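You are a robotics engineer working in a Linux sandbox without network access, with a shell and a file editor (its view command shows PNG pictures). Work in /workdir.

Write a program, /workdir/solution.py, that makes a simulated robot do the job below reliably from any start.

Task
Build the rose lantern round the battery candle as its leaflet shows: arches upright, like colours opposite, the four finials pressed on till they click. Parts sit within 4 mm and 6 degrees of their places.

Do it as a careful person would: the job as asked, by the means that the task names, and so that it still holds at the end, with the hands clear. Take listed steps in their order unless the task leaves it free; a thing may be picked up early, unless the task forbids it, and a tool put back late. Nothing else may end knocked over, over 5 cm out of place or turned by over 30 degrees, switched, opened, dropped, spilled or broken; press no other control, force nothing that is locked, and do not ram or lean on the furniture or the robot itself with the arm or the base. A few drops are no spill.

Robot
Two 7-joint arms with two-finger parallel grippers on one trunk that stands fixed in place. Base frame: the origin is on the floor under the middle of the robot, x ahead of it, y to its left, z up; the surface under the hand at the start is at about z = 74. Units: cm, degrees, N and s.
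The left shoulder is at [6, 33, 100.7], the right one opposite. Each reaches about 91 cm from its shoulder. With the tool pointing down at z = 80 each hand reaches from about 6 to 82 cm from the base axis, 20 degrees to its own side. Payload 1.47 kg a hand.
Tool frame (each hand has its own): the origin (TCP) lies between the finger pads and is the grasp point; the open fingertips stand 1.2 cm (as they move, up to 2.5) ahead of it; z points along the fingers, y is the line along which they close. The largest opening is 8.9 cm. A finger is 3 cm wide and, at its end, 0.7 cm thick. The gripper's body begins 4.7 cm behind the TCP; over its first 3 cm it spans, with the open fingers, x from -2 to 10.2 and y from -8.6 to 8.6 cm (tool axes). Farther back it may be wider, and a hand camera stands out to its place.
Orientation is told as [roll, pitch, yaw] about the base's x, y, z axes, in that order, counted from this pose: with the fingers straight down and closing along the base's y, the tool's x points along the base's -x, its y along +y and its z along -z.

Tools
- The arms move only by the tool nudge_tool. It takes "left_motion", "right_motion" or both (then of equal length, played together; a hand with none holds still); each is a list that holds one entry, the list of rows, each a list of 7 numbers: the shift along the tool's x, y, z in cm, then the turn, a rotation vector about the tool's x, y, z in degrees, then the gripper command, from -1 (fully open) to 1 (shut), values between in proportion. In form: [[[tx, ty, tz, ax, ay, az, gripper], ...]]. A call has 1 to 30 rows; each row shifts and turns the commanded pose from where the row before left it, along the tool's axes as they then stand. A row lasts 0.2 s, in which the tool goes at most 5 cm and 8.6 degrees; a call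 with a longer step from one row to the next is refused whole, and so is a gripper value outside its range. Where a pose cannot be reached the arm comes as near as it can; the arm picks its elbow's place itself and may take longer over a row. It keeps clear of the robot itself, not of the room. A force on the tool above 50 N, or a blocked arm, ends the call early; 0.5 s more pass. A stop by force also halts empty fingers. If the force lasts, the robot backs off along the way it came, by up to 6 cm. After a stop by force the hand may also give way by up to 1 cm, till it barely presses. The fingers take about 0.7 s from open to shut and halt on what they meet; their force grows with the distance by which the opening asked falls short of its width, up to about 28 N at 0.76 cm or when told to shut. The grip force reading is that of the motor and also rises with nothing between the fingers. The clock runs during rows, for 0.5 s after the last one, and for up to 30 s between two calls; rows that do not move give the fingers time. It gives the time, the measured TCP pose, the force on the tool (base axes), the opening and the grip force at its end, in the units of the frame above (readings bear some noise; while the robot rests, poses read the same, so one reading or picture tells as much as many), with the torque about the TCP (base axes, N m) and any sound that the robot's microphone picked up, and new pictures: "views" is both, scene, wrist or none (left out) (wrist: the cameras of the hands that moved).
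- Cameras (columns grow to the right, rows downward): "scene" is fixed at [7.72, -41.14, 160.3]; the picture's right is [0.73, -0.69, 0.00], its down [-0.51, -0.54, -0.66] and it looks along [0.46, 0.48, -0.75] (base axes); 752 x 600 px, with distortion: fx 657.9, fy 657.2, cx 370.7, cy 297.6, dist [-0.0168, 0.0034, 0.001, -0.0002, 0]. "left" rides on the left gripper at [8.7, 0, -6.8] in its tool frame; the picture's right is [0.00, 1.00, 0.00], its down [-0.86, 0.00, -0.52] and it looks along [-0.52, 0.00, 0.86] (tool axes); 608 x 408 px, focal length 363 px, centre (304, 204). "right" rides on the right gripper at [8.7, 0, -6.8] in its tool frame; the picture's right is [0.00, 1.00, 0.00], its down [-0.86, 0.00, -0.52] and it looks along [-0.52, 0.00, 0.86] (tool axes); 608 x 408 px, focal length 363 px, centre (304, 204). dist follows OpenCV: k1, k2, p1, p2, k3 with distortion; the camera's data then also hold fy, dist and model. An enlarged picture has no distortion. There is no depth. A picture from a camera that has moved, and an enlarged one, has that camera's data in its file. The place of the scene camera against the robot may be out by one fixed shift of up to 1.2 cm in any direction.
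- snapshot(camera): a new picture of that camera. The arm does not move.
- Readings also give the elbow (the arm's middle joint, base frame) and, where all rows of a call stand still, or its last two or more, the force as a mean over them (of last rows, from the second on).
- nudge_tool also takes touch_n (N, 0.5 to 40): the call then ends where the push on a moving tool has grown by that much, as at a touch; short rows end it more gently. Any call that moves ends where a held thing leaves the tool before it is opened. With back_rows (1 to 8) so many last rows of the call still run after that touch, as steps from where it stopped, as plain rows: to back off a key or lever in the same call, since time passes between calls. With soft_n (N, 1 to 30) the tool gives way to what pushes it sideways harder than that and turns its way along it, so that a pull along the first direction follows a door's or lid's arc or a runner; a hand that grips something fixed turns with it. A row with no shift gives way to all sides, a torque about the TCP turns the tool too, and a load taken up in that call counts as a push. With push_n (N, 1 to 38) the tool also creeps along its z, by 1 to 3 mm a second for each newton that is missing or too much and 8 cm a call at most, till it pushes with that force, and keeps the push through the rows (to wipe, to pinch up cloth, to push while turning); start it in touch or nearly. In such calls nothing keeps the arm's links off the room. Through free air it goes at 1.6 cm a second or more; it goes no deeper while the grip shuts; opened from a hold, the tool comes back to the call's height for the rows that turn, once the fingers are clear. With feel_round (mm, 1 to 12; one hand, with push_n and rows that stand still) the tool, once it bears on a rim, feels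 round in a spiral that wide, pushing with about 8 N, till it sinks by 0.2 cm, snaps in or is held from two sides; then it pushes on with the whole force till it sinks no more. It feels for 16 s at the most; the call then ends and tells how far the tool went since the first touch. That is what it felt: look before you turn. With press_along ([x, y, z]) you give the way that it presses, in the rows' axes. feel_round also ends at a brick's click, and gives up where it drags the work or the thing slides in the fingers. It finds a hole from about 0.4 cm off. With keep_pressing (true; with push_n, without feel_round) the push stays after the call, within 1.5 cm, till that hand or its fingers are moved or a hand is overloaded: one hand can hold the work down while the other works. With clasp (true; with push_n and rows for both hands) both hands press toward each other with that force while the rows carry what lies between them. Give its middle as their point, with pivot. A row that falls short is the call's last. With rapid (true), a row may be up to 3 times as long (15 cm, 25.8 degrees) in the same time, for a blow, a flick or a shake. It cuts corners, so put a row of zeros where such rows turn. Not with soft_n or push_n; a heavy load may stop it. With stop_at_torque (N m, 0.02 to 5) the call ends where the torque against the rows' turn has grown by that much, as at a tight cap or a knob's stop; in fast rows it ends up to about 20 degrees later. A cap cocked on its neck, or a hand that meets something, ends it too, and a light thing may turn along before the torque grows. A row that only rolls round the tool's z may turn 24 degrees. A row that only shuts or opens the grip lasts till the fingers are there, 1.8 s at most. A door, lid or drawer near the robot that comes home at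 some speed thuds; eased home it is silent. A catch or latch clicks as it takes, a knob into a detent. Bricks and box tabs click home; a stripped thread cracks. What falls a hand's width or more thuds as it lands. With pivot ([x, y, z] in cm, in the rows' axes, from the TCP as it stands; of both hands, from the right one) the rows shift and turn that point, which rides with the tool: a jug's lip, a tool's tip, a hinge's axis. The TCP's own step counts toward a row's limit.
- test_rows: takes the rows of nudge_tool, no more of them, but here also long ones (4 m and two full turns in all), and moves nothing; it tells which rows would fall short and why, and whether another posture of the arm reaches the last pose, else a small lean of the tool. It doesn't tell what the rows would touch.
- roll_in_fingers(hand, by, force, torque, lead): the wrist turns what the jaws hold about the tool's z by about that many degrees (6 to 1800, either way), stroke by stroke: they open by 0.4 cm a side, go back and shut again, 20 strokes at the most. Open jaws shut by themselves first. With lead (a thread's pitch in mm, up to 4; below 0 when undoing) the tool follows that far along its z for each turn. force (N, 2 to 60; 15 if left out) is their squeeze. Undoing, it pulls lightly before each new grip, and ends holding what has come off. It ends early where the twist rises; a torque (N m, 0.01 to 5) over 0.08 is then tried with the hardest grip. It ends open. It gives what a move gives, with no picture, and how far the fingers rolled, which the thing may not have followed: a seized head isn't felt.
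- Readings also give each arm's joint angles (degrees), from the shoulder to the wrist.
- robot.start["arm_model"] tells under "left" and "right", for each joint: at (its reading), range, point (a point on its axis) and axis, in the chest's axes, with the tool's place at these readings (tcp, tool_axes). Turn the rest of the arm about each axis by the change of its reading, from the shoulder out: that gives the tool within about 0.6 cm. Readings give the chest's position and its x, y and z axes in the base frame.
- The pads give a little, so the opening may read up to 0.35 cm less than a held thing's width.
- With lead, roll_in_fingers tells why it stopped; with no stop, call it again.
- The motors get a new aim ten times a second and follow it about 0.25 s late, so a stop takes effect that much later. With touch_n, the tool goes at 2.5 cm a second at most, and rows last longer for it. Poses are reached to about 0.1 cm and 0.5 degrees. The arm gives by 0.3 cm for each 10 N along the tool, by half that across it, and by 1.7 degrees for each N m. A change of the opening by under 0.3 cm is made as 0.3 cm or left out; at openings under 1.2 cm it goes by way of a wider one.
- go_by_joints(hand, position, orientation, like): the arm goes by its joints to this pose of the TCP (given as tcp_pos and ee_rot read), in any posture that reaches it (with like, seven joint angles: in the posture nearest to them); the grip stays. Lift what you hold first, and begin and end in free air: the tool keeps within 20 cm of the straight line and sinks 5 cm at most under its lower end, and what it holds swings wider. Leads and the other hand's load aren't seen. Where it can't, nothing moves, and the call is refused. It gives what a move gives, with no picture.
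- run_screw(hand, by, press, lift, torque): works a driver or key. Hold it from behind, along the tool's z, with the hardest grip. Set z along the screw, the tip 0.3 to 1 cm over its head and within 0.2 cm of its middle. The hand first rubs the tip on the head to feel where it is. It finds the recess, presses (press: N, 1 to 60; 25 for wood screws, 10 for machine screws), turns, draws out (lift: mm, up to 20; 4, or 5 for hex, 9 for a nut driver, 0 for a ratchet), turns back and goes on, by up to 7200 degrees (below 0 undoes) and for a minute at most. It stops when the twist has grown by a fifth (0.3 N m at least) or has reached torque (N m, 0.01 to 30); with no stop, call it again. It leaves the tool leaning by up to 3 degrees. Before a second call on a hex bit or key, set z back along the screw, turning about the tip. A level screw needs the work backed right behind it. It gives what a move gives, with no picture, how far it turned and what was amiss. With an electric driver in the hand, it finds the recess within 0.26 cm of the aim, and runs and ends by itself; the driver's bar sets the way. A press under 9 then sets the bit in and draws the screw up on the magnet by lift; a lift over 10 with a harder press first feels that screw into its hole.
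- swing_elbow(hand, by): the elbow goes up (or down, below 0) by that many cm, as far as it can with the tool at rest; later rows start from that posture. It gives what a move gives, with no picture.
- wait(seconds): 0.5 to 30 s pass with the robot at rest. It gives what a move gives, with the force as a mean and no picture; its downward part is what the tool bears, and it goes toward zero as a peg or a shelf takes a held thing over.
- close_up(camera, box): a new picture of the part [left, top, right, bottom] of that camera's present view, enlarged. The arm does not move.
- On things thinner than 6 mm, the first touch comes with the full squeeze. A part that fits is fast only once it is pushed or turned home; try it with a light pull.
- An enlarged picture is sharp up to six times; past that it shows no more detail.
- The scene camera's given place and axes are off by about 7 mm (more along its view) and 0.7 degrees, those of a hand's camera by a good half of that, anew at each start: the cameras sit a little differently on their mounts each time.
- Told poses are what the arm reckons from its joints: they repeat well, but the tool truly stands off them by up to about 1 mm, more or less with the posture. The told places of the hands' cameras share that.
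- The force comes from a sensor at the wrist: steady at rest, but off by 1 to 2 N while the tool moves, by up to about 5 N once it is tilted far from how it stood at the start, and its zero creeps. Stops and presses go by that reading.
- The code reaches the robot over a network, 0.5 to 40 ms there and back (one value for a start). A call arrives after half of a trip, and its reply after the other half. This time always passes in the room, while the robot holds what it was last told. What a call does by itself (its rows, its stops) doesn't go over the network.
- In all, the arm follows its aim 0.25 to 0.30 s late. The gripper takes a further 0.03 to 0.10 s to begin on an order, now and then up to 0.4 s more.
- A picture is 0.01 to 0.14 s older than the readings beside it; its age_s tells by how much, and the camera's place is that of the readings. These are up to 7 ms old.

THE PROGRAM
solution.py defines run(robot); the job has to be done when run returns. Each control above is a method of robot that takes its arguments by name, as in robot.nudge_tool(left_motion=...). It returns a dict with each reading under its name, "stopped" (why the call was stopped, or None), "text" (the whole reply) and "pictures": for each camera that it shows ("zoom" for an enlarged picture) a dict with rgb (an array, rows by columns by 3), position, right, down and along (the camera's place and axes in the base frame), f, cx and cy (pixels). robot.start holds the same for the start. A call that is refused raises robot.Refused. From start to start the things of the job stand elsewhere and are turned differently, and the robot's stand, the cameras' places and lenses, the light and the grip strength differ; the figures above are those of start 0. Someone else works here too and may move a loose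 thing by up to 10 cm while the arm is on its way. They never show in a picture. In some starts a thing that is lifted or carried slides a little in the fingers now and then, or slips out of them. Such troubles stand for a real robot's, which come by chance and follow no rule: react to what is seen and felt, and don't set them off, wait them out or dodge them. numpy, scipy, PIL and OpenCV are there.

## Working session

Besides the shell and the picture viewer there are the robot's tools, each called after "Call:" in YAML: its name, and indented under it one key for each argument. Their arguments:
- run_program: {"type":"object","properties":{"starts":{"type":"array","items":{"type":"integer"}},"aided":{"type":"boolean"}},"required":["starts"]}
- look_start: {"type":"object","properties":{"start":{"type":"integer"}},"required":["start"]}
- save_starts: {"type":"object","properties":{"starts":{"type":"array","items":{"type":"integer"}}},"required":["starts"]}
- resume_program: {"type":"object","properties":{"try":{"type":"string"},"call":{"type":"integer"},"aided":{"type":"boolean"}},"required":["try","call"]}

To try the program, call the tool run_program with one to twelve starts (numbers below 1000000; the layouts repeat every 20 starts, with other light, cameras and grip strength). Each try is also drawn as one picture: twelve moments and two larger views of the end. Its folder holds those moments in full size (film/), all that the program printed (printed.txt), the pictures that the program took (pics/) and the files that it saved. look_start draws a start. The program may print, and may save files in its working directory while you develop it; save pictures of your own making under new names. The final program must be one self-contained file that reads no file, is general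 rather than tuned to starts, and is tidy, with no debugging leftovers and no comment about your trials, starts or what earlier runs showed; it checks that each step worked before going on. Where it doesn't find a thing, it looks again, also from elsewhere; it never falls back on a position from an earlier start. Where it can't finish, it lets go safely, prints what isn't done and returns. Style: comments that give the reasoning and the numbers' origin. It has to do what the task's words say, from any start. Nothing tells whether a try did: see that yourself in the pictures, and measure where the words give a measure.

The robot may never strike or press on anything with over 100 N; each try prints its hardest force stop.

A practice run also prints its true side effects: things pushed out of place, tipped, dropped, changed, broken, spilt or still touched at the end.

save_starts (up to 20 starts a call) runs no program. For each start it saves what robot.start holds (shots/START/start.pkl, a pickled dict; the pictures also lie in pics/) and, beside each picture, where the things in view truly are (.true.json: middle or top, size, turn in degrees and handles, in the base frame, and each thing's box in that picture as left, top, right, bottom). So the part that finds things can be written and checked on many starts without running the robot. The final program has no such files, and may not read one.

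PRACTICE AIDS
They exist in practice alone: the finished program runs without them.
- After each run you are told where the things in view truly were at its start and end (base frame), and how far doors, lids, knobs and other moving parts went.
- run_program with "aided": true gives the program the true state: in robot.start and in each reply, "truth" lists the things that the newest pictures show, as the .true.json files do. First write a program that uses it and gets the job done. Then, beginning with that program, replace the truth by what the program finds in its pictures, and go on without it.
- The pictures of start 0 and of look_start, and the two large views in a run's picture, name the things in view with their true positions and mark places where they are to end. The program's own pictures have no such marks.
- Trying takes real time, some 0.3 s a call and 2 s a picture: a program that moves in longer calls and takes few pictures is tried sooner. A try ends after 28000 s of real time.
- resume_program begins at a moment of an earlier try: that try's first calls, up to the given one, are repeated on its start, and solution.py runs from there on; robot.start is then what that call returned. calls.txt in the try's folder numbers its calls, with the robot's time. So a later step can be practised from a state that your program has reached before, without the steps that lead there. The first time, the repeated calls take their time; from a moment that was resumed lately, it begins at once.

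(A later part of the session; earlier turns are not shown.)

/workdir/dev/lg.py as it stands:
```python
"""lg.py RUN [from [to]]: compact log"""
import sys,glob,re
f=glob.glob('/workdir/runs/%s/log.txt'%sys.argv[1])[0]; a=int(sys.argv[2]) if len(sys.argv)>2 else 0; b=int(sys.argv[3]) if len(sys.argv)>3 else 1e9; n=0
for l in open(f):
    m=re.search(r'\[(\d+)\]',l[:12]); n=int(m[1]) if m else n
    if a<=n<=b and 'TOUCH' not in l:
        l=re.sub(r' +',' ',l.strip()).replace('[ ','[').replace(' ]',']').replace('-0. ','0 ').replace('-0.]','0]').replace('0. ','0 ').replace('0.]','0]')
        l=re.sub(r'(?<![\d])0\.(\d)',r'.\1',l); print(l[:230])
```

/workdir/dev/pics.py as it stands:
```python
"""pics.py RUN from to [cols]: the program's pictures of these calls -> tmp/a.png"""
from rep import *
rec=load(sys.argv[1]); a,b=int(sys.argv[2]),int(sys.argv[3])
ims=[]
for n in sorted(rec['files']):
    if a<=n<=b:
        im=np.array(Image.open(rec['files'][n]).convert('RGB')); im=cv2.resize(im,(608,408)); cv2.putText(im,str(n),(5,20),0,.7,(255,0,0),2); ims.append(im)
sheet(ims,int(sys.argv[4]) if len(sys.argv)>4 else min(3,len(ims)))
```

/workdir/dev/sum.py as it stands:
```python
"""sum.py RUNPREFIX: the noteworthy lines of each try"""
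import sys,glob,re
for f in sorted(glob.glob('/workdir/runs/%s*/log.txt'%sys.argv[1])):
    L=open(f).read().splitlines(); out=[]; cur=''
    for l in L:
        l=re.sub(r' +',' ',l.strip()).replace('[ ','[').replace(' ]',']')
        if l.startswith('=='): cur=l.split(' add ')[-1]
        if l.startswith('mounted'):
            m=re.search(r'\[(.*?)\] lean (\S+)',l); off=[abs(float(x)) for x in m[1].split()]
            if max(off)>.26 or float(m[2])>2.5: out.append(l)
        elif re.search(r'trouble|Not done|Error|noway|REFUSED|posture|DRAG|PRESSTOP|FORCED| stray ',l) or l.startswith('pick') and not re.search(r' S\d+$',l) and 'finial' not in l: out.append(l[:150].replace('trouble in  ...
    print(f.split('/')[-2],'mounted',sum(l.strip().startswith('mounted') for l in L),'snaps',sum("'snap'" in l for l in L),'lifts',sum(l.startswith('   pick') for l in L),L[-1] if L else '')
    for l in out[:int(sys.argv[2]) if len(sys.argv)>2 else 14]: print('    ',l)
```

```bash
cd /workdir && for k in 1 6 7; do python dev/sum.py 031_start$k 70 | cut -c1-150; done; for k in 9 10; do python dev/sum.py 031_start$k 12 | cut -c1-150; done
```

```text
031_start1 mounted 7 snaps 0 lifts 11 cpu 320 s
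     [201] FORCED green [56.7 2.8 90.6]
     [201] !mount: forced
     [222] stray green green?(55.0,9.0,76.4|L87 h-132) 95+80 22+-10 8+-40 82+64 true err [0.04 -0.1 0.07] tilt 88
     [229] stray green green?(55.0,9.0,76.4|L88 h-132) 97+80 0+0 8+-28 84+66 true err [-0.02 -0.12 0.13] tilt 88
     pick right green(55.0,9.0,76.4|L88 h-132) tool yaw -132 tilt 13 C6
     [250] stray green green?(34.1,13.9,74.2|L89 h-58) 98+80 0+0 0+0 85+66 true err [0.06 -0.03 0.06] tilt 90
     pick right green(34.1,13.9,74.2|L89 h-58) tool yaw -58 tilt 44 R1
     [259] !travel: the green slipped out of the fingers
     [278] stray green green?(57.1,-10.0,78.6|L47 h75) 95+78 20+-45 10+-43 83+64 true err [0.01 -0.11 0.18] tilt 48
     [286] stray green green?(57.1,-10.1,78.5|L47 h75) 97+79 97+79 97+79 85+65 true err [0.03 -0.18 0.06] tilt 48
     pick left green(57.1,-10.1,78.5|L47 h75) tool yaw 61 tilt -28 C0
     [296] !set_down: the left hand has no free way
     [308] !set_down: the left hand has no free way
     [308] !set_down: the left hand has no free way
     [308] !set_down: the left hand has no free way
     [317] !travel: the left hand has no free way
     noway left [42. 36. 104.] -> [56.7 -10.7 81.7] yaw 61 tilt -28 [-5. -23. 0. 127. 0. 76. 35.] [58. 49. -12. 76. -28. 57. -48.]
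     [317] !set_down: the left hand has no free way
     [317] !travel: the left hand has no free way
     noway left [42. 36. 104.] -> [56.7 -10.7 81.7] yaw 61 tilt -28 [-5. -23. 0. 127. 0. 76. 35.] [58. 49. -12. 76. -28. 57. -48.]
     [317] !set_down: the left hand has no free way
     [317] !travel: the left hand has no free way
     noway left [42. 36. 104.] -> [56.7 -10.7 81.7] yaw 61 tilt -28 [-5. -23. 0. 127. 0. 76. 35.] [58. 49. -12. 76. -28. 57. -48.]
     [317] !set_down: the left hand has no free way
     [326] !travel: the left hand has no free way
     noway left [42. 36. 104.] -> [56.7 -10.7 81.7] yaw 61 tilt -28 [-5. -23. 0. 127. 0. 76. 35.] [58. 49. -12. 76. -28. 57. -48.]
     [326] !set_down: the left hand has no free way
     [326] !travel: the left hand has no free way
     noway left [42. 36. 104.] -> [56.7 -10.7 81.7] yaw 61 tilt -28 [-5. -23. 0. 127. 0. 76. 35.] [58. 49. -12. 76. -28. 57. -48.]
     [326] !set_down: the left hand has no free way
     [326] !travel: the left hand has no free way
     noway left [42. 36. 104.] -> [56.7 -10.7 81.7] yaw 61 tilt -28 [-5. -23. 0. 127. 0. 76. 35.] [58. 49. -12. 76. -28. 57. -48.]
     [326] !set_down: the left hand has no free way
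     [326] !travel: the left hand has no free way
     noway left [42. 36. 104.] -> [56.7 -10.7 81.7] yaw 61 tilt -28 [-5. -23. 0. 127. 0. 76. 35.] [58. 49. -12. 76. -28. 57. -48.]
     [326] !set_down: the left hand has no free way
     Not done: green, green, crown, finial, finial, finial, finial.
031_start10 mounted 1 snaps 0 lifts 12 cpu 432 s
     [83] FORCED post [56.7 -4.5 79.4]
     [83] !mount: forced
     [105] stray post post?(58.0,6.1,75.9|L82 h67) 93+71 93+71 73+61 75+62 true err [0.75 2.2 0.26] tilt 83
     [112] stray post post?(58.0,6.2,75.9|L82 h67) 94+78 65+63 62+59 70+64 true err [0.75 2.32 0.32] tilt 83
     [112] DRAG post(58.0,6.2,75.9|L82 h67)
     [129] stray post post?(57.9,5.4,74.8|L89 h65) 92+71 67+60 0+0 67+60 true err [0.84 2.21 0.04] tilt 90
     [129] DRAG post(57.9,5.4,74.8|L89 h65)
     [144] stray post post?(57.9,5.4,74.8|L89 h65) 84+72 94+71 68+61 68+61 true err [0.94 2.16 0.02] tilt 90
     [144] DRAG post(57.9,5.4,74.8|L89 h65)
     [159] stray post post?(57.9,5.2,74.8|L89 h65) 85+74 62+62 0+0 61+61 true err [0.88 2.22 0.04] tilt 90
     [159] DRAG post(57.9,5.2,74.8|L89 h65)
     [174] stray post post?(57.8,5.1,74.8|L89 h65) 71+69 59+61 0+0 59+61 true err [0.88 2.22 0.03] tilt 90
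     [174] DRAG post(57.8,5.1,74.8|L89 h65)
     [189] stray post post?(57.8,5.1,74.9|L89 h65) 91+70 70+59 0+0 63+59 true err [0.82 2.16 0.1] tilt 90
     [189] DRAG post(57.8,5.1,74.9|L89 h65)
     [195] !fetch: the post can't be brought to its place
     [216] stray post post?(57.8,4.9,74.7|L90 h65) 91+77 14+-78 0+-75 70+59 true err [0.87 2.08 -0.08] tilt 90
     [222] stray post post?(57.8,5.0,74.9|L89 h65) 93+72 53+51 0+-1 64+58 true err [0.86 2.19 0.06] tilt 90
     [222] DRAG post(57.8,5.0,74.9|L89 h65)
     [237] stray post post?(54.4,2.9,74.8|L89 h66) 74+70 64+63 61+38 64+63 true err [0.8 2.2 0.01] tilt 90
     pick left post(54.4,2.9,74.8|L89 h66) tool yaw -113 tilt 0 C1
     [246] !pick: the post isn't where it was seen
     [267] stray post post?(54.4,2.8,74.7|L90 h66) 85+61 84+63 63+55 76+55 true err [0.76 2.1 -0.12] tilt 90
     [274] stray post post?(54.4,2.9,74.9|L89 h66) 90+76 63+63 0+0 64+63 true err [0.84 2.16 0.07] tilt 90
     pick left post(54.4,2.9,74.9|L89 h66) tool yaw -113 tilt 0 C1
     [283] !pick: the post isn't where it was seen
     [304] stray post post?(54.5,2.8,74.6|L90 h66) 88+71 88+71 64+62 73+58 true err [0.87 2.09 -0.16] tilt 90
     [311] stray post post?(54.5,2.9,74.8|L89 h66) 93+78 66+64 0+0 67+64 true err [0.86 2.17 0.02] tilt 90
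     pick left post(54.5,2.9,74.8|L89 h66) tool yaw -113 tilt 0 C1
     [321] !pick: the post isn't where it was seen
     [342] stray post post?(54.4,2.9,74.8|L89 h66) 85+63 69+56 39+8 65+52 true err [0.82 2.15 -0.04] tilt 90
     [349] stray post post?(54.5,2.9,74.8|L89 h66) 93+77 67+63 0+0 68+63 true err [0.86 2.16 0.] tilt 90
     pick left post(54.5,2.9,74.8|L89 h66) tool yaw -113 tilt 0 C1
     [360] !pick: the fingers met something on their way to the post
     [381] stray post post?(54.4,2.8,74.7|L90 h66) 88+73 89+73 90+73 70+57 true err [0.85 2.06 -0.15] tilt 90
     [388] stray post post?(54.5,2.9,74.8|L89 h66) 87+77 93+78 62+63 62+63 true err [0.87 2.17 -0.] tilt 90
     pick left post(54.5,2.9,74.8|L89 h66) tool yaw -113 tilt 0 C1
     [397] !pick: the post isn't where it was seen
     [418] stray post post?(54.4,2.8,74.7|L90 h66) 86+64 85+63 61+52 76+54 true err [0.77 2.13 -0.15] tilt 90
     [425] stray post post?(54.5,2.9,74.8|L89 h66) 94+78 63+63 61+62 63+63 true err [0.87 2.17 0.] tilt 90
     pick left post(54.5,2.9,74.8|L89 h66) tool yaw -113 tilt 0 C1
     [434] !pick: the post isn't where it was seen
     [455] stray post post?(54.4,2.8,74.6|L90 h66) 87+70 87+70 63+57 73+57 true err [0.84 2.11 -0.16] tilt 90
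     [462] stray post post?(54.5,2.9,74.8|L89 h66) 94+78 65+64 59+62 62+60 true err [0.89 2.16 0.01] tilt 90
     pick right post(54.5,2.9,74.8|L89 h66) tool yaw -113 tilt 0 C1
     [471] !pick: the post isn't where it was seen
     [493] stray post post?(54.4,2.8,74.7|L90 h66) 84+63 64+55 66+57 65+52 true err [0.8 2.11 -0.11] tilt 90
     [500] stray post post?(54.5,2.9,74.8|L89 h66) 93+78 67+64 0+0 63+64 true err [0.87 2.16 0.] tilt 90
     pick left post(54.5,2.9,74.8|L89 h66) tool yaw -113 tilt 0 C1
     [509] !pick: the post isn't where it was seen
     [530] stray post post?(54.4,2.8,74.7|L90 h66) 91+75 89+71 69+62 68+58 true err [0.85 2.1 -0.09] tilt 90
     [537] stray post post?(54.5,2.9,74.8|L89 h66) 94+78 66+64 0+0 64+63 true err [0.86 2.17 0.02] tilt 90
     pick left post(54.5,2.9,74.8|L89 h66) tool yaw -113 tilt 0 C1
     [546] !pick: the post isn't where it was seen
     [567] stray post post?(54.4,2.8,74.6|L90 h66) 84+61 62+53 0+-76 72+56 true err [0.77 2.14 -0.25] tilt 90
     [574] stray post post?(54.5,2.8,74.8|L89 h66) 94+78 66+64 0+0 68+64 true err [0.86 2.14 0.04] tilt 90
     pick left post(54.5,2.8,74.8|L89 h66) tool yaw -113 tilt 0 C1
     [583] !pick: the post isn't where it was seen
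     Not done: post, post, post, post, red, red, green, green, crown, finial, finial, finial, finial.
031_start6 mounted 14 snaps 4 lifts 34 cpu 523 s
     [87] FORCED post [65.1 21.9 89.2]
     [87] !mount: forced
     [108] stray post post?(62.3,20.5,83.9|L20 h-150) 93+69 82+62 92+68 75+63 true err [-0.69 -0.42 2.15] tilt 21
     [117] stray post post?(62.3,20.4,84.0|L21 h-151) 95+76 86+67 0+0 71+67 true err [-0.72 -0.48 2.16] tilt 21
     pick left post(62.3,20.4,84.0|L21 h-151) tool yaw -177 tilt -11 R0
     [151] FORCED post [65.8 22.2 82.8]
     [151] !mount: forced
     [171] stray post post?(60.1,23.1,83.7|L7 h91) 79+72 62+72 83+69 64+70 true err [0.11 0.25 2.41] tilt 7
     [180] stray post post?(60.1,23.0,83.6|L7 h90) 90+72 90+72 74+63 71+62 true err [0.06 0.19 2.29] tilt 7
     [251] FORCED red [63. 10.9 90.4]
     [251] !mount: forced
     [271] stray red red?(63.4,13.0,78.8|L17 h-67) 83+47 21+-31 0+-56 77+35 true err [-0.04 -0.04 0.11] tilt 18
     [282] stray red red?(63.5,13.1,78.7|L17 h-68) 94+67 89+53 45+25 89+53 true err [0.08 0.09 0.05] tilt 18
     [320] FORCED red [58.9 -4.8 92.6]
     [320] !mount: forced
     [340] stray red red?(50.1,-9.9,76.2|L93 h-154) 93+81 44+-14 0+-52 73+61 true err [0.02 0.01 0.02] tilt 93
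     [340] stray finial None 50+-73 31+-73 23+-75 39+-77
     [348] stray red red?(50.2,-9.9,76.2|L92 h-154) 95+78 0+0 0+0 85+61 true err [0.07 0.03 -0.02] tilt 93
     pick left red(50.2,-9.9,76.2|L92 h-154) tool yaw -154 tilt 47 R1
     [356] !mount: the left hand has no free way
     [356] !mount: the left hand has no free way
     [360] FORCED red [45.5 39. 97.4]
     [360] !survey: forced
     [361] posture left [30. 54. 104.] [26. -52. -44. 131. -34. 91. 34.] plan [-41. -31. -0. 134. -0. 78. -1.]
     [379] stray red red?(34.2,29.7,74.0|L90 h-158) 94+64 21+-10 0+-56 84+46 true err [0.02 0.06 -0.1] tilt 90
     [385] stray red red?(34.3,29.7,74.1|L90 h-158) 94+78 35+18 34+16 85+61 true err [0.13 0.09 -0.03] tilt 90
     pick right red(34.3,29.7,74.1|L90 h-158) tool yaw -158 tilt 15 C6
     [394] FORCED red [38.9 31.5 80.2]
     [394] !set_down: forced
     [416] stray red red?(34.6,29.8,74.1|L90 h-157) 95+58 62+40 46+35 86+46 true err [-0.01 0.03 -0.] tilt 90
     [422] stray red red?(34.7,29.9,74.1|L90 h-156) 94+78 30+23 37+13 85+61 true err [0.08 0.11 0.] tilt 90
     pick right red(34.7,29.9,74.1|L90 h-156) tool yaw -156 tilt 15 C0
     [432] FORCED red [38.4 19.2 79.1]
     [432] !set_down: forced
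     [454] stray red red?(38.2,14.9,74.1|L89 h-92) 95+72 94+71 53+38 83+55 true err [-0.02 0. 0.02] tilt 90
     [460] stray red red?(38.2,15.0,74.1|L89 h-92) 94+78 0+0 0+0 85+61 true err [0.04 0.12 -0.] tilt 90
     pick right red(38.2,15.0,74.1|L89 h-92) tool yaw -92 tilt 44 R1
     [469] FORCED red [38.5 20. 96.3]
     [469] !mount: forced
     [490] stray red red?(38.3,13.8,74.1|L90 h-96) 95+60 39+24 32+-5 85+44 true err [-0.02 -0.07 -0.04] tilt 90
     [496] stray red red?(38.4,14.0,74.1|L90 h-96) 94+78 35+25 0+0 85+61 true err [0.08 0.12 0.01] tilt 90
     pick right red(38.4,14.0,74.1|L90 h-96) tool yaw -96 tilt 45 R1
     [505] REFUSED go_by_joints it found no way there; nothing moved
     [506] REFUSED go_by_joints it found no way there; nothing moved
     [507] REFUSED go_by_joints it found no way there; nothing moved
     [587] FORCED crown [64.5 6.4 91.1]
     [587] !mount: forced
     [609] stray crown crown?(49.3,2.4,74.9|L4 h83) 92+87 93+87 92+87 true err [-0.03 -0.06 -0.07] tilt 175
     [616] stray crown crown?(49.4,2.5,75.0|L5 h92) 97+77 97+77 97+77 true err [0.06 0.03 0.01] tilt 175
     [626] FORCED crown [49.2 2.3 97.2]
     [626] !mount: forced
     [659] FORCED crown [64.6 6.4 91.1]
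     [659] !mount: forced
     [690] FORCED crown [64.5 6.5 91.1]
     [690] !mount: forced
     [717] stray crown crown?(50.9,6.2,74.4|-66) 98+80 98+80 98+80 true err [0.1 0.09 -0.01] tilt 180
     [822] REFUSED go_by_joints it found no way there; nothing moved
     [874] FORCED finial [41.1 -5.6 81.7]
     [874] !set_down: forced
     [992] REFUSED go_by_joints it found no way there; nothing moved
     [993] REFUSED go_by_joints it found no way there; nothing moved
     [994] REFUSED go_by_joints it found no way there; nothing moved
031_start7 mounted 14 snaps 4 lifts 35 cpu 437 s
     [86] FORCED post [62.2 2.7 83.3]
     [86] !mount: forced
     [107] stray post post?(61.7,-0.7,77.2|L88 h-106) 81+77 63+61 57+69 64+66 true err [-0.7 -2.4 0.01] tilt 90
     [114] stray post post?(61.7,-0.6,77.1|L89 h-106) 96+69 96+69 73+59 74+58 true err [-0.75 -2.25 -0.12] tilt 90
     pick right post(61.7,-0.6,77.1|L89 h-106) tool yaw -106 tilt 59 R0
     [120] !pick: the post isn't where it was seen
     [141] stray post post?(61.7,-0.6,77.0|L89 h-106) 84+80 23+-4 23+-9 72+64 true err [-0.7 -2.34 -0.16] tilt 90
     [148] stray post post?(61.7,-0.5,77.1|L89 h-106) 95+77 95+77 72+67 73+64 true err [-0.75 -2.25 -0.09] tilt 90
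     pick right post(61.7,-0.5,77.1|L89 h-106) tool yaw -106 tilt 59 R0
     [152] !pick: the post isn't where it was seen
     [173] stray post post?(61.7,-0.7,77.1|L89 h-106) 89+78 88+79 58+33 74+64 true err [-0.66 -2.41 -0.11] tilt 90
     [180] stray post post?(61.7,-0.5,77.1|L89 h-106) 96+58 73+52 75+51 72+52 true err [-0.71 -2.24 -0.09] tilt 90
     pick right post(61.7,-0.5,77.1|L89 h-106) tool yaw -106 tilt 59 R0
     [184] !pick: the post isn't where it was seen
     [205] stray post post?(61.8,-0.7,77.0|L89 h-106) 83+82 69+65 73+65 71+64 true err [-0.63 -2.42 -0.16] tilt 90
     [212] stray post post?(61.7,-0.5,77.1|L89 h-106) 95+68 96+68 96+68 73+59 true err [-0.72 -2.25 -0.11] tilt 90
     pick right post(61.7,-0.5,77.1|L89 h-106) tool yaw -106 tilt 59 R0
     [216] !pick: the post isn't where it was seen
     [237] stray post post?(61.7,-0.6,77.1|L88 h-106) 86+77 85+78 61+67 66+65 true err [-0.68 -2.33 -0.13] tilt 90
     [244] stray post post?(61.6,-0.6,77.1|L89 h-106) 95+78 72+66 54+61 74+64 true err [-0.76 -2.26 -0.13] tilt 90
     pick right post(61.6,-0.6,77.1|L89 h-106) tool yaw -106 tilt 59 R0
     [320] FORCED post [60.9 13.7 81.2]
     [320] !mount: forced
     [470] FORCED crown [61.9 -16.7 87.2]
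     [470] !mount: forced
     [501] FORCED crown [56. 1.6 95.]
     [501] !mount: forced
     [521] stray crown crown?(56.1,-5.5,83.1|L72 h-79) 90+47 91+48 90+48 true err [-0.05 -0.01 -0.11] tilt 72
     [528] stray crown crown?(56.0,-5.4,83.1|L72 h-79) 96+48 96+48 96+48 true err [-0.09 0.06 -0.08] tilt 72
     [587] REFUSED go_by_joints it found no way there; nothing moved
     [588] REFUSED go_by_joints it found no way there; nothing moved
     [608] FORCED finial [43. 11. 87.2]
     [608] !mount: forced
     [644] FORCED finial [40.5 12.8 84.9]
     [644] !mount: forced
     [781] FORCED finial [41.7 21. 88.]
     [781] !mount: forced
     [845] FORCED finial [37.3 -2.5 85.8]
     [845] !set_down: forced
     [880] REFUSED go_by_joints it found no way there; nothing moved
     [881] REFUSED go_by_joints it found no way there; nothing moved
031_start9 mounted 3 snaps 0 lifts 17 cpu 470 s
     [63] FORCED candle [77.7 -30.6 79.6]
     [63] !mount: forced
     [85] stray candle candle?(77.4,-40.1,76.3|L23 h140) 65+34 61+28 39+-25 50+17 true err [0.13 -0.08 0.02] tilt 0
     [92] stray candle candle?(77.3,-40.1,76.2|42) 97+63 61+54 0+0 51+20 true err [0.03 -0.09 -0.09] tilt 0
     [122] FORCED post [61.5 -18.6 85.3]
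     [122] !mount: forced
     [142] stray post post?(58.4,-30.7,75.3|L95 h-113) 61+69 59+68 0+-54 55+59 true err [-0.66 -2.42 -0.35] tilt 95
     [149] stray post post?(58.1,-30.6,75.4|L94 h-113) 89+78 0+0 0+0 69+63 true err [-0.98 -2.32 -0.21] tilt 95
     pick right post(58.1,-30.6,75.4|L94 h-113) tool yaw -113 tilt 49 R3
     [157] REFUSED go_by_joints it found no way there; nothing moved
     [204] FORCED post [75.4 -10.6 79.3]
     [204] !mount: forced
031_start10 mounted 1 snaps 0 lifts 12 cpu 432 s
     [83] FORCED post [56.7 -4.5 79.4]
     [83] !mount: forced
     [105] stray post post?(58.0,6.1,75.9|L82 h67) 93+71 93+71 73+61 75+62 true err [0.75 2.2 0.26] tilt 83
     [112] stray post post?(58.0,6.2,75.9|L82 h67) 94+78 65+63 62+59 70+64 true err [0.75 2.32 0.32] tilt 83
     [112] DRAG post(58.0,6.2,75.9|L82 h67)
     [129] stray post post?(57.9,5.4,74.8|L89 h65) 92+71 67+60 0+0 67+60 true err [0.84 2.21 0.04] tilt 90
     [129] DRAG post(57.9,5.4,74.8|L89 h65)
     [144] stray post post?(57.9,5.4,74.8|L89 h65) 84+72 94+71 68+61 68+61 true err [0.94 2.16 0.02] tilt 90
     [144] DRAG post(57.9,5.4,74.8|L89 h65)
     [159] stray post post?(57.9,5.2,74.8|L89 h65) 85+74 62+62 0+0 61+61 true err [0.88 2.22 0.04] tilt 90
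     [159] DRAG post(57.9,5.2,74.8|L89 h65)
     [174] stray post post?(57.8,5.1,74.8|L89 h65) 71+69 59+61 0+0 59+61 true err [0.88 2.22 0.03] tilt 90
```

```bash
cd /workdir && python dev/lg.py 031_start0 45 80 | cut -c1-200; echo; python dev/lg.py 031_start1 229 262; python dev/lg.py 031_start1 286 297;  python dev/lg.py 031_start6 348 357; python dev/lg.py 031_start6 496 535
```

```text
[48] fit plinth 99 [0 0 0] [0 0 0]
mount right [.09 -.08 -.37] [.13 .02 .02] [50.54 -1.14 76.4]
[48] found plinth(50.5,-1.1,75.2|7) post(60.1,12.0,83.7|0) post(55.1,12.0,83.7|0) post(50.1,12.0,83.7|0) post(65.1,11.9,83.6|0) red(60.3,22.0,79.3|89) red(50.2,22.1,79.4|89) green(65.4,22.0,79.5|89) g
== [48] t=87.8 add candle
pick right candle(60.2,-33.4,76.2|0) tool yaw -269 tilt 0 S1
[52] fit candle 2 [-.04 -.77 0] [0 0 0]
[52] trouble in pick: the candle isn't where it was seen
Looking again: the candle isn't where it was seen.
[73] found plinth(50.6,-1.1,75.2|7) post(65.1,12.0,83.6|0) post(60.1,12.0,83.7|0) post(50.1,12.0,83.7|0) post(55.1,11.9,83.7|0) red(60.4,22.0,79.5|89) red(50.3,22.0,79.5|89) green(65.3,21.9,79.4|89) g
== [73] t=133.7 add candle
pick right candle(65.2,-32.5,76.2|0) tool yaw -89 tilt 0 S1
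[77] fit candle 84 [-.02 -.04 -.03] [0 0 0]
[78] at [0 -.01 .01] rot [.1 -.1 -.1] F [-.1 .2 .4] w 5.39
[79] at [-.05 .05 .02] rot [-.2 .2 0] F [-.4 .1 .4] w 3.67

[229] stray green panel green?(55.0,9.0,76.4|L88 h-132) 97+80 0+0 8+-28 84+66 true err [-.02 -.12 .13] tilt 88
[229] examined green(55.0,9.0,76.4|L88 h-132) true err [-.02 -.12 .13] tilt 88
pick right green(55.0,9.0,76.4|L88 h-132) tool yaw -132 tilt 13 C6
[233] fit green panel 56 [-.04 -.03 0] [0 0 -.3]
[235] at [.03 -.06 .19] rot [0 0 .2] F [0 0 .7] w 8.88
[236] at [-.01 .08 .53] rot [.3 0 .1] F [0 .6 3.8] w 8.04
[242] at [-.05 0 .01] rot [0 .1 -.1] F [-.1 -.3 .9] w 8.04
[250] stray green panel green?(34.1,13.9,74.2|L89 h-58) 98+80 0+0 0+0 85+66 true err [.06 -.03 .06] tilt 90
[250] examined green(34.1,13.9,74.2|L89 h-58) true err [.06 -.03 .06] tilt 90
pick right green(34.1,13.9,74.2|L89 h-58) tool yaw -58 tilt 44 R1
[253] fit green panel 94 [.07 -.04 -.02] [0 -.5 0]
[255] at [.02 -.09 .13] rot [.1 .1 -.1] F [.2 -.4 1.2] w 8.88
[256] at [.17 -.11 .37] rot [.1 -.1 0] F [-.4 -2.4 7.2] w 8.04
[259] go_by_joints stopped (right hand): the held thing left the tool; the commanded pose is now the measured one {'heard': 'thud'}
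[259] trouble in travel: the green panel slipped out of the fingers
Looking again: the green panel slipped out of the fingers.
[286] fit plinth 66/29/0/97/79/52/18/77 [-.02 -.02 -.03] [-.2 0 .3]
[286] stray green panel green?(57.1,-10.1,78.5|L47 h75) 97+79 97+79 97+79 85+65 true err [.03 -.18 .06] tilt 48
[286] examined green(57.1,-10.1,78.5|L47 h75) true err [.03 -.18 .06] tilt 48
pick left green(57.1,-10.1,78.5|L47 h75) tool yaw 61 tilt -28 C0
[292] fit green panel 93 [.06 .03 .02] [.5 -.1 0]
[294] at [.27 .21 -.58] rot [.1 .1 0] F [.1 -.5 -.7] w 8.88
[295] at [.25 .21 -.59] rot [.1 .1 0] F [.2 -.5 -.6] w 8.04
[296] trouble in set_down: the left hand has no free way
Looking again: the left hand has no free way.
[348] stray red panel red?(50.2,-9.9,76.2|L92 h-154) 95+78 0+0 0+0 85+61 true err [.07 .03 -.02] tilt 93
[348] examined red(50.2,-9.9,76.2|L92 h-154) true err [.07 .03 -.02] tilt 93
pick left red(50.2,-9.9,76.2|L92 h-154) tool yaw -154 tilt 47 R1
[352] fit red panel 94 [.02 .05 .2] [-.7 -.2 0]
[354] at [.38 .22 -.41] rot [.1 0 0] F [-.1 -1.2 1.3] w 8.88
[355] at [.43 .24 -.39] rot [.1 0 0] F [-.1 -1.2 1.5] w 8.04
[356] trouble in mount: the left hand has no free way
Trying another way: the left hand has no free way.
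== [356] t=740.8 add red panel
[356] trouble in mount: the left hand has no free way
Looking again: the left hand has no free way.
[496] stray red panel red?(38.4,14.0,74.1|L90 h-96) 94+78 35+25 0+0 85+61 true err [.08 .12 .01] tilt 90
[496] examined red(38.4,14.0,74.1|L90 h-96) true err [.08 .12 .01] tilt 90
pick right red(38.4,14.0,74.1|L90 h-96) tool yaw -96 tilt 45 R1
[499] fit red panel 93 [.03 .07 .01] [0 -.2 -.1]
[501] at [0 -.12 .14] rot [.2 -.2 0] F [.6 -.2 .7] w 8.88
[502] at [.04 -.08 .37] rot [0 0 .2] F [-.3 -1.3 4.3] w 8.04
[505] REFUSED go_by_joints it found no way there; nothing moved
[506] REFUSED go_by_joints it found no way there; nothing moved
[507] REFUSED go_by_joints it found no way there; nothing moved
[513] fit plinth 73/85/93/88/92/88/55 [.03 0 -.05] [0 -.1 -.1] | red panel 95 [.01 -.01 .06] [.1 .1 .4]
[516] fit plinth 77/86/92/88/91/94/51 [.01 .03 -.04] [0 -.1 0] | red panel 96 [0 0 .01] [-.1 -.1 0]
[520] at [.02 0 -.65] rot [-.2 .2 0] F [.4 -.4 .2] w 8.04
[523] fit plinth 75/0/75/84/91/87/78 [0 .04 -.06] [-.1 -.1 .1] | red panel 81 [-.07 .06 .03] [.6 0 0]
mounted red panel [-.06 .1 .03] lean .5
== [523] t=1158.0 add green panel
pick left green(55.2,31.9,79.5|89) tool yaw 89 tilt 0 S0
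[529] fit green panel 94 [-.07 .09 0] [2.6 0 .2]
[530] at [-.03 0 .11] rot [0 0 .1] F [-.4 -.7 .8] w 1.81
[531] at [-.01 0 .12] rot [0 -.1 .1] F [.1 -.5 .7] w .2
```

```bash
cd /workdir && python dev/pics.py 031_start10 106 144 && python dev/lg.py 031_start10 112 160
```

```text
[112] stray post post?(58.0,6.2,75.9|L82 h67) 94+78 65+63 62+59 70+64 true err [.75 2.32 .32] tilt 83
[112] examined post(58.0,6.2,75.9|L82 h67) true err [.75 2.32 .32] tilt 83
[112] DRAG post(58.0,6.2,75.9|L82 h67)
[129] stray post post?(57.9,5.4,74.8|L89 h65) 92+71 67+60 0+0 67+60 true err [.84 2.21 .04] tilt 90
[129] examined post(57.9,5.4,74.8|L89 h65) true err [.84 2.21 .04] tilt 90
[129] DRAG post(57.9,5.4,74.8|L89 h65)
[144] stray post post?(57.9,5.4,74.8|L89 h65) 84+72 94+71 68+61 68+61 true err [.94 2.16 .02] tilt 90
[144] examined post(57.9,5.4,74.8|L89 h65) true err [.94 2.16 .02] tilt 90
[144] DRAG post(57.9,5.4,74.8|L89 h65)
[159] stray post post?(57.9,5.2,74.8|L89 h65) 85+74 62+62 0+0 61+61 true err [.88 2.22 .04] tilt 90
[159] examined post(57.9,5.2,74.8|L89 h65) true err [.88 2.22 .04] tilt 90
[159] DRAG post(57.9,5.2,74.8|L89 h65)
```

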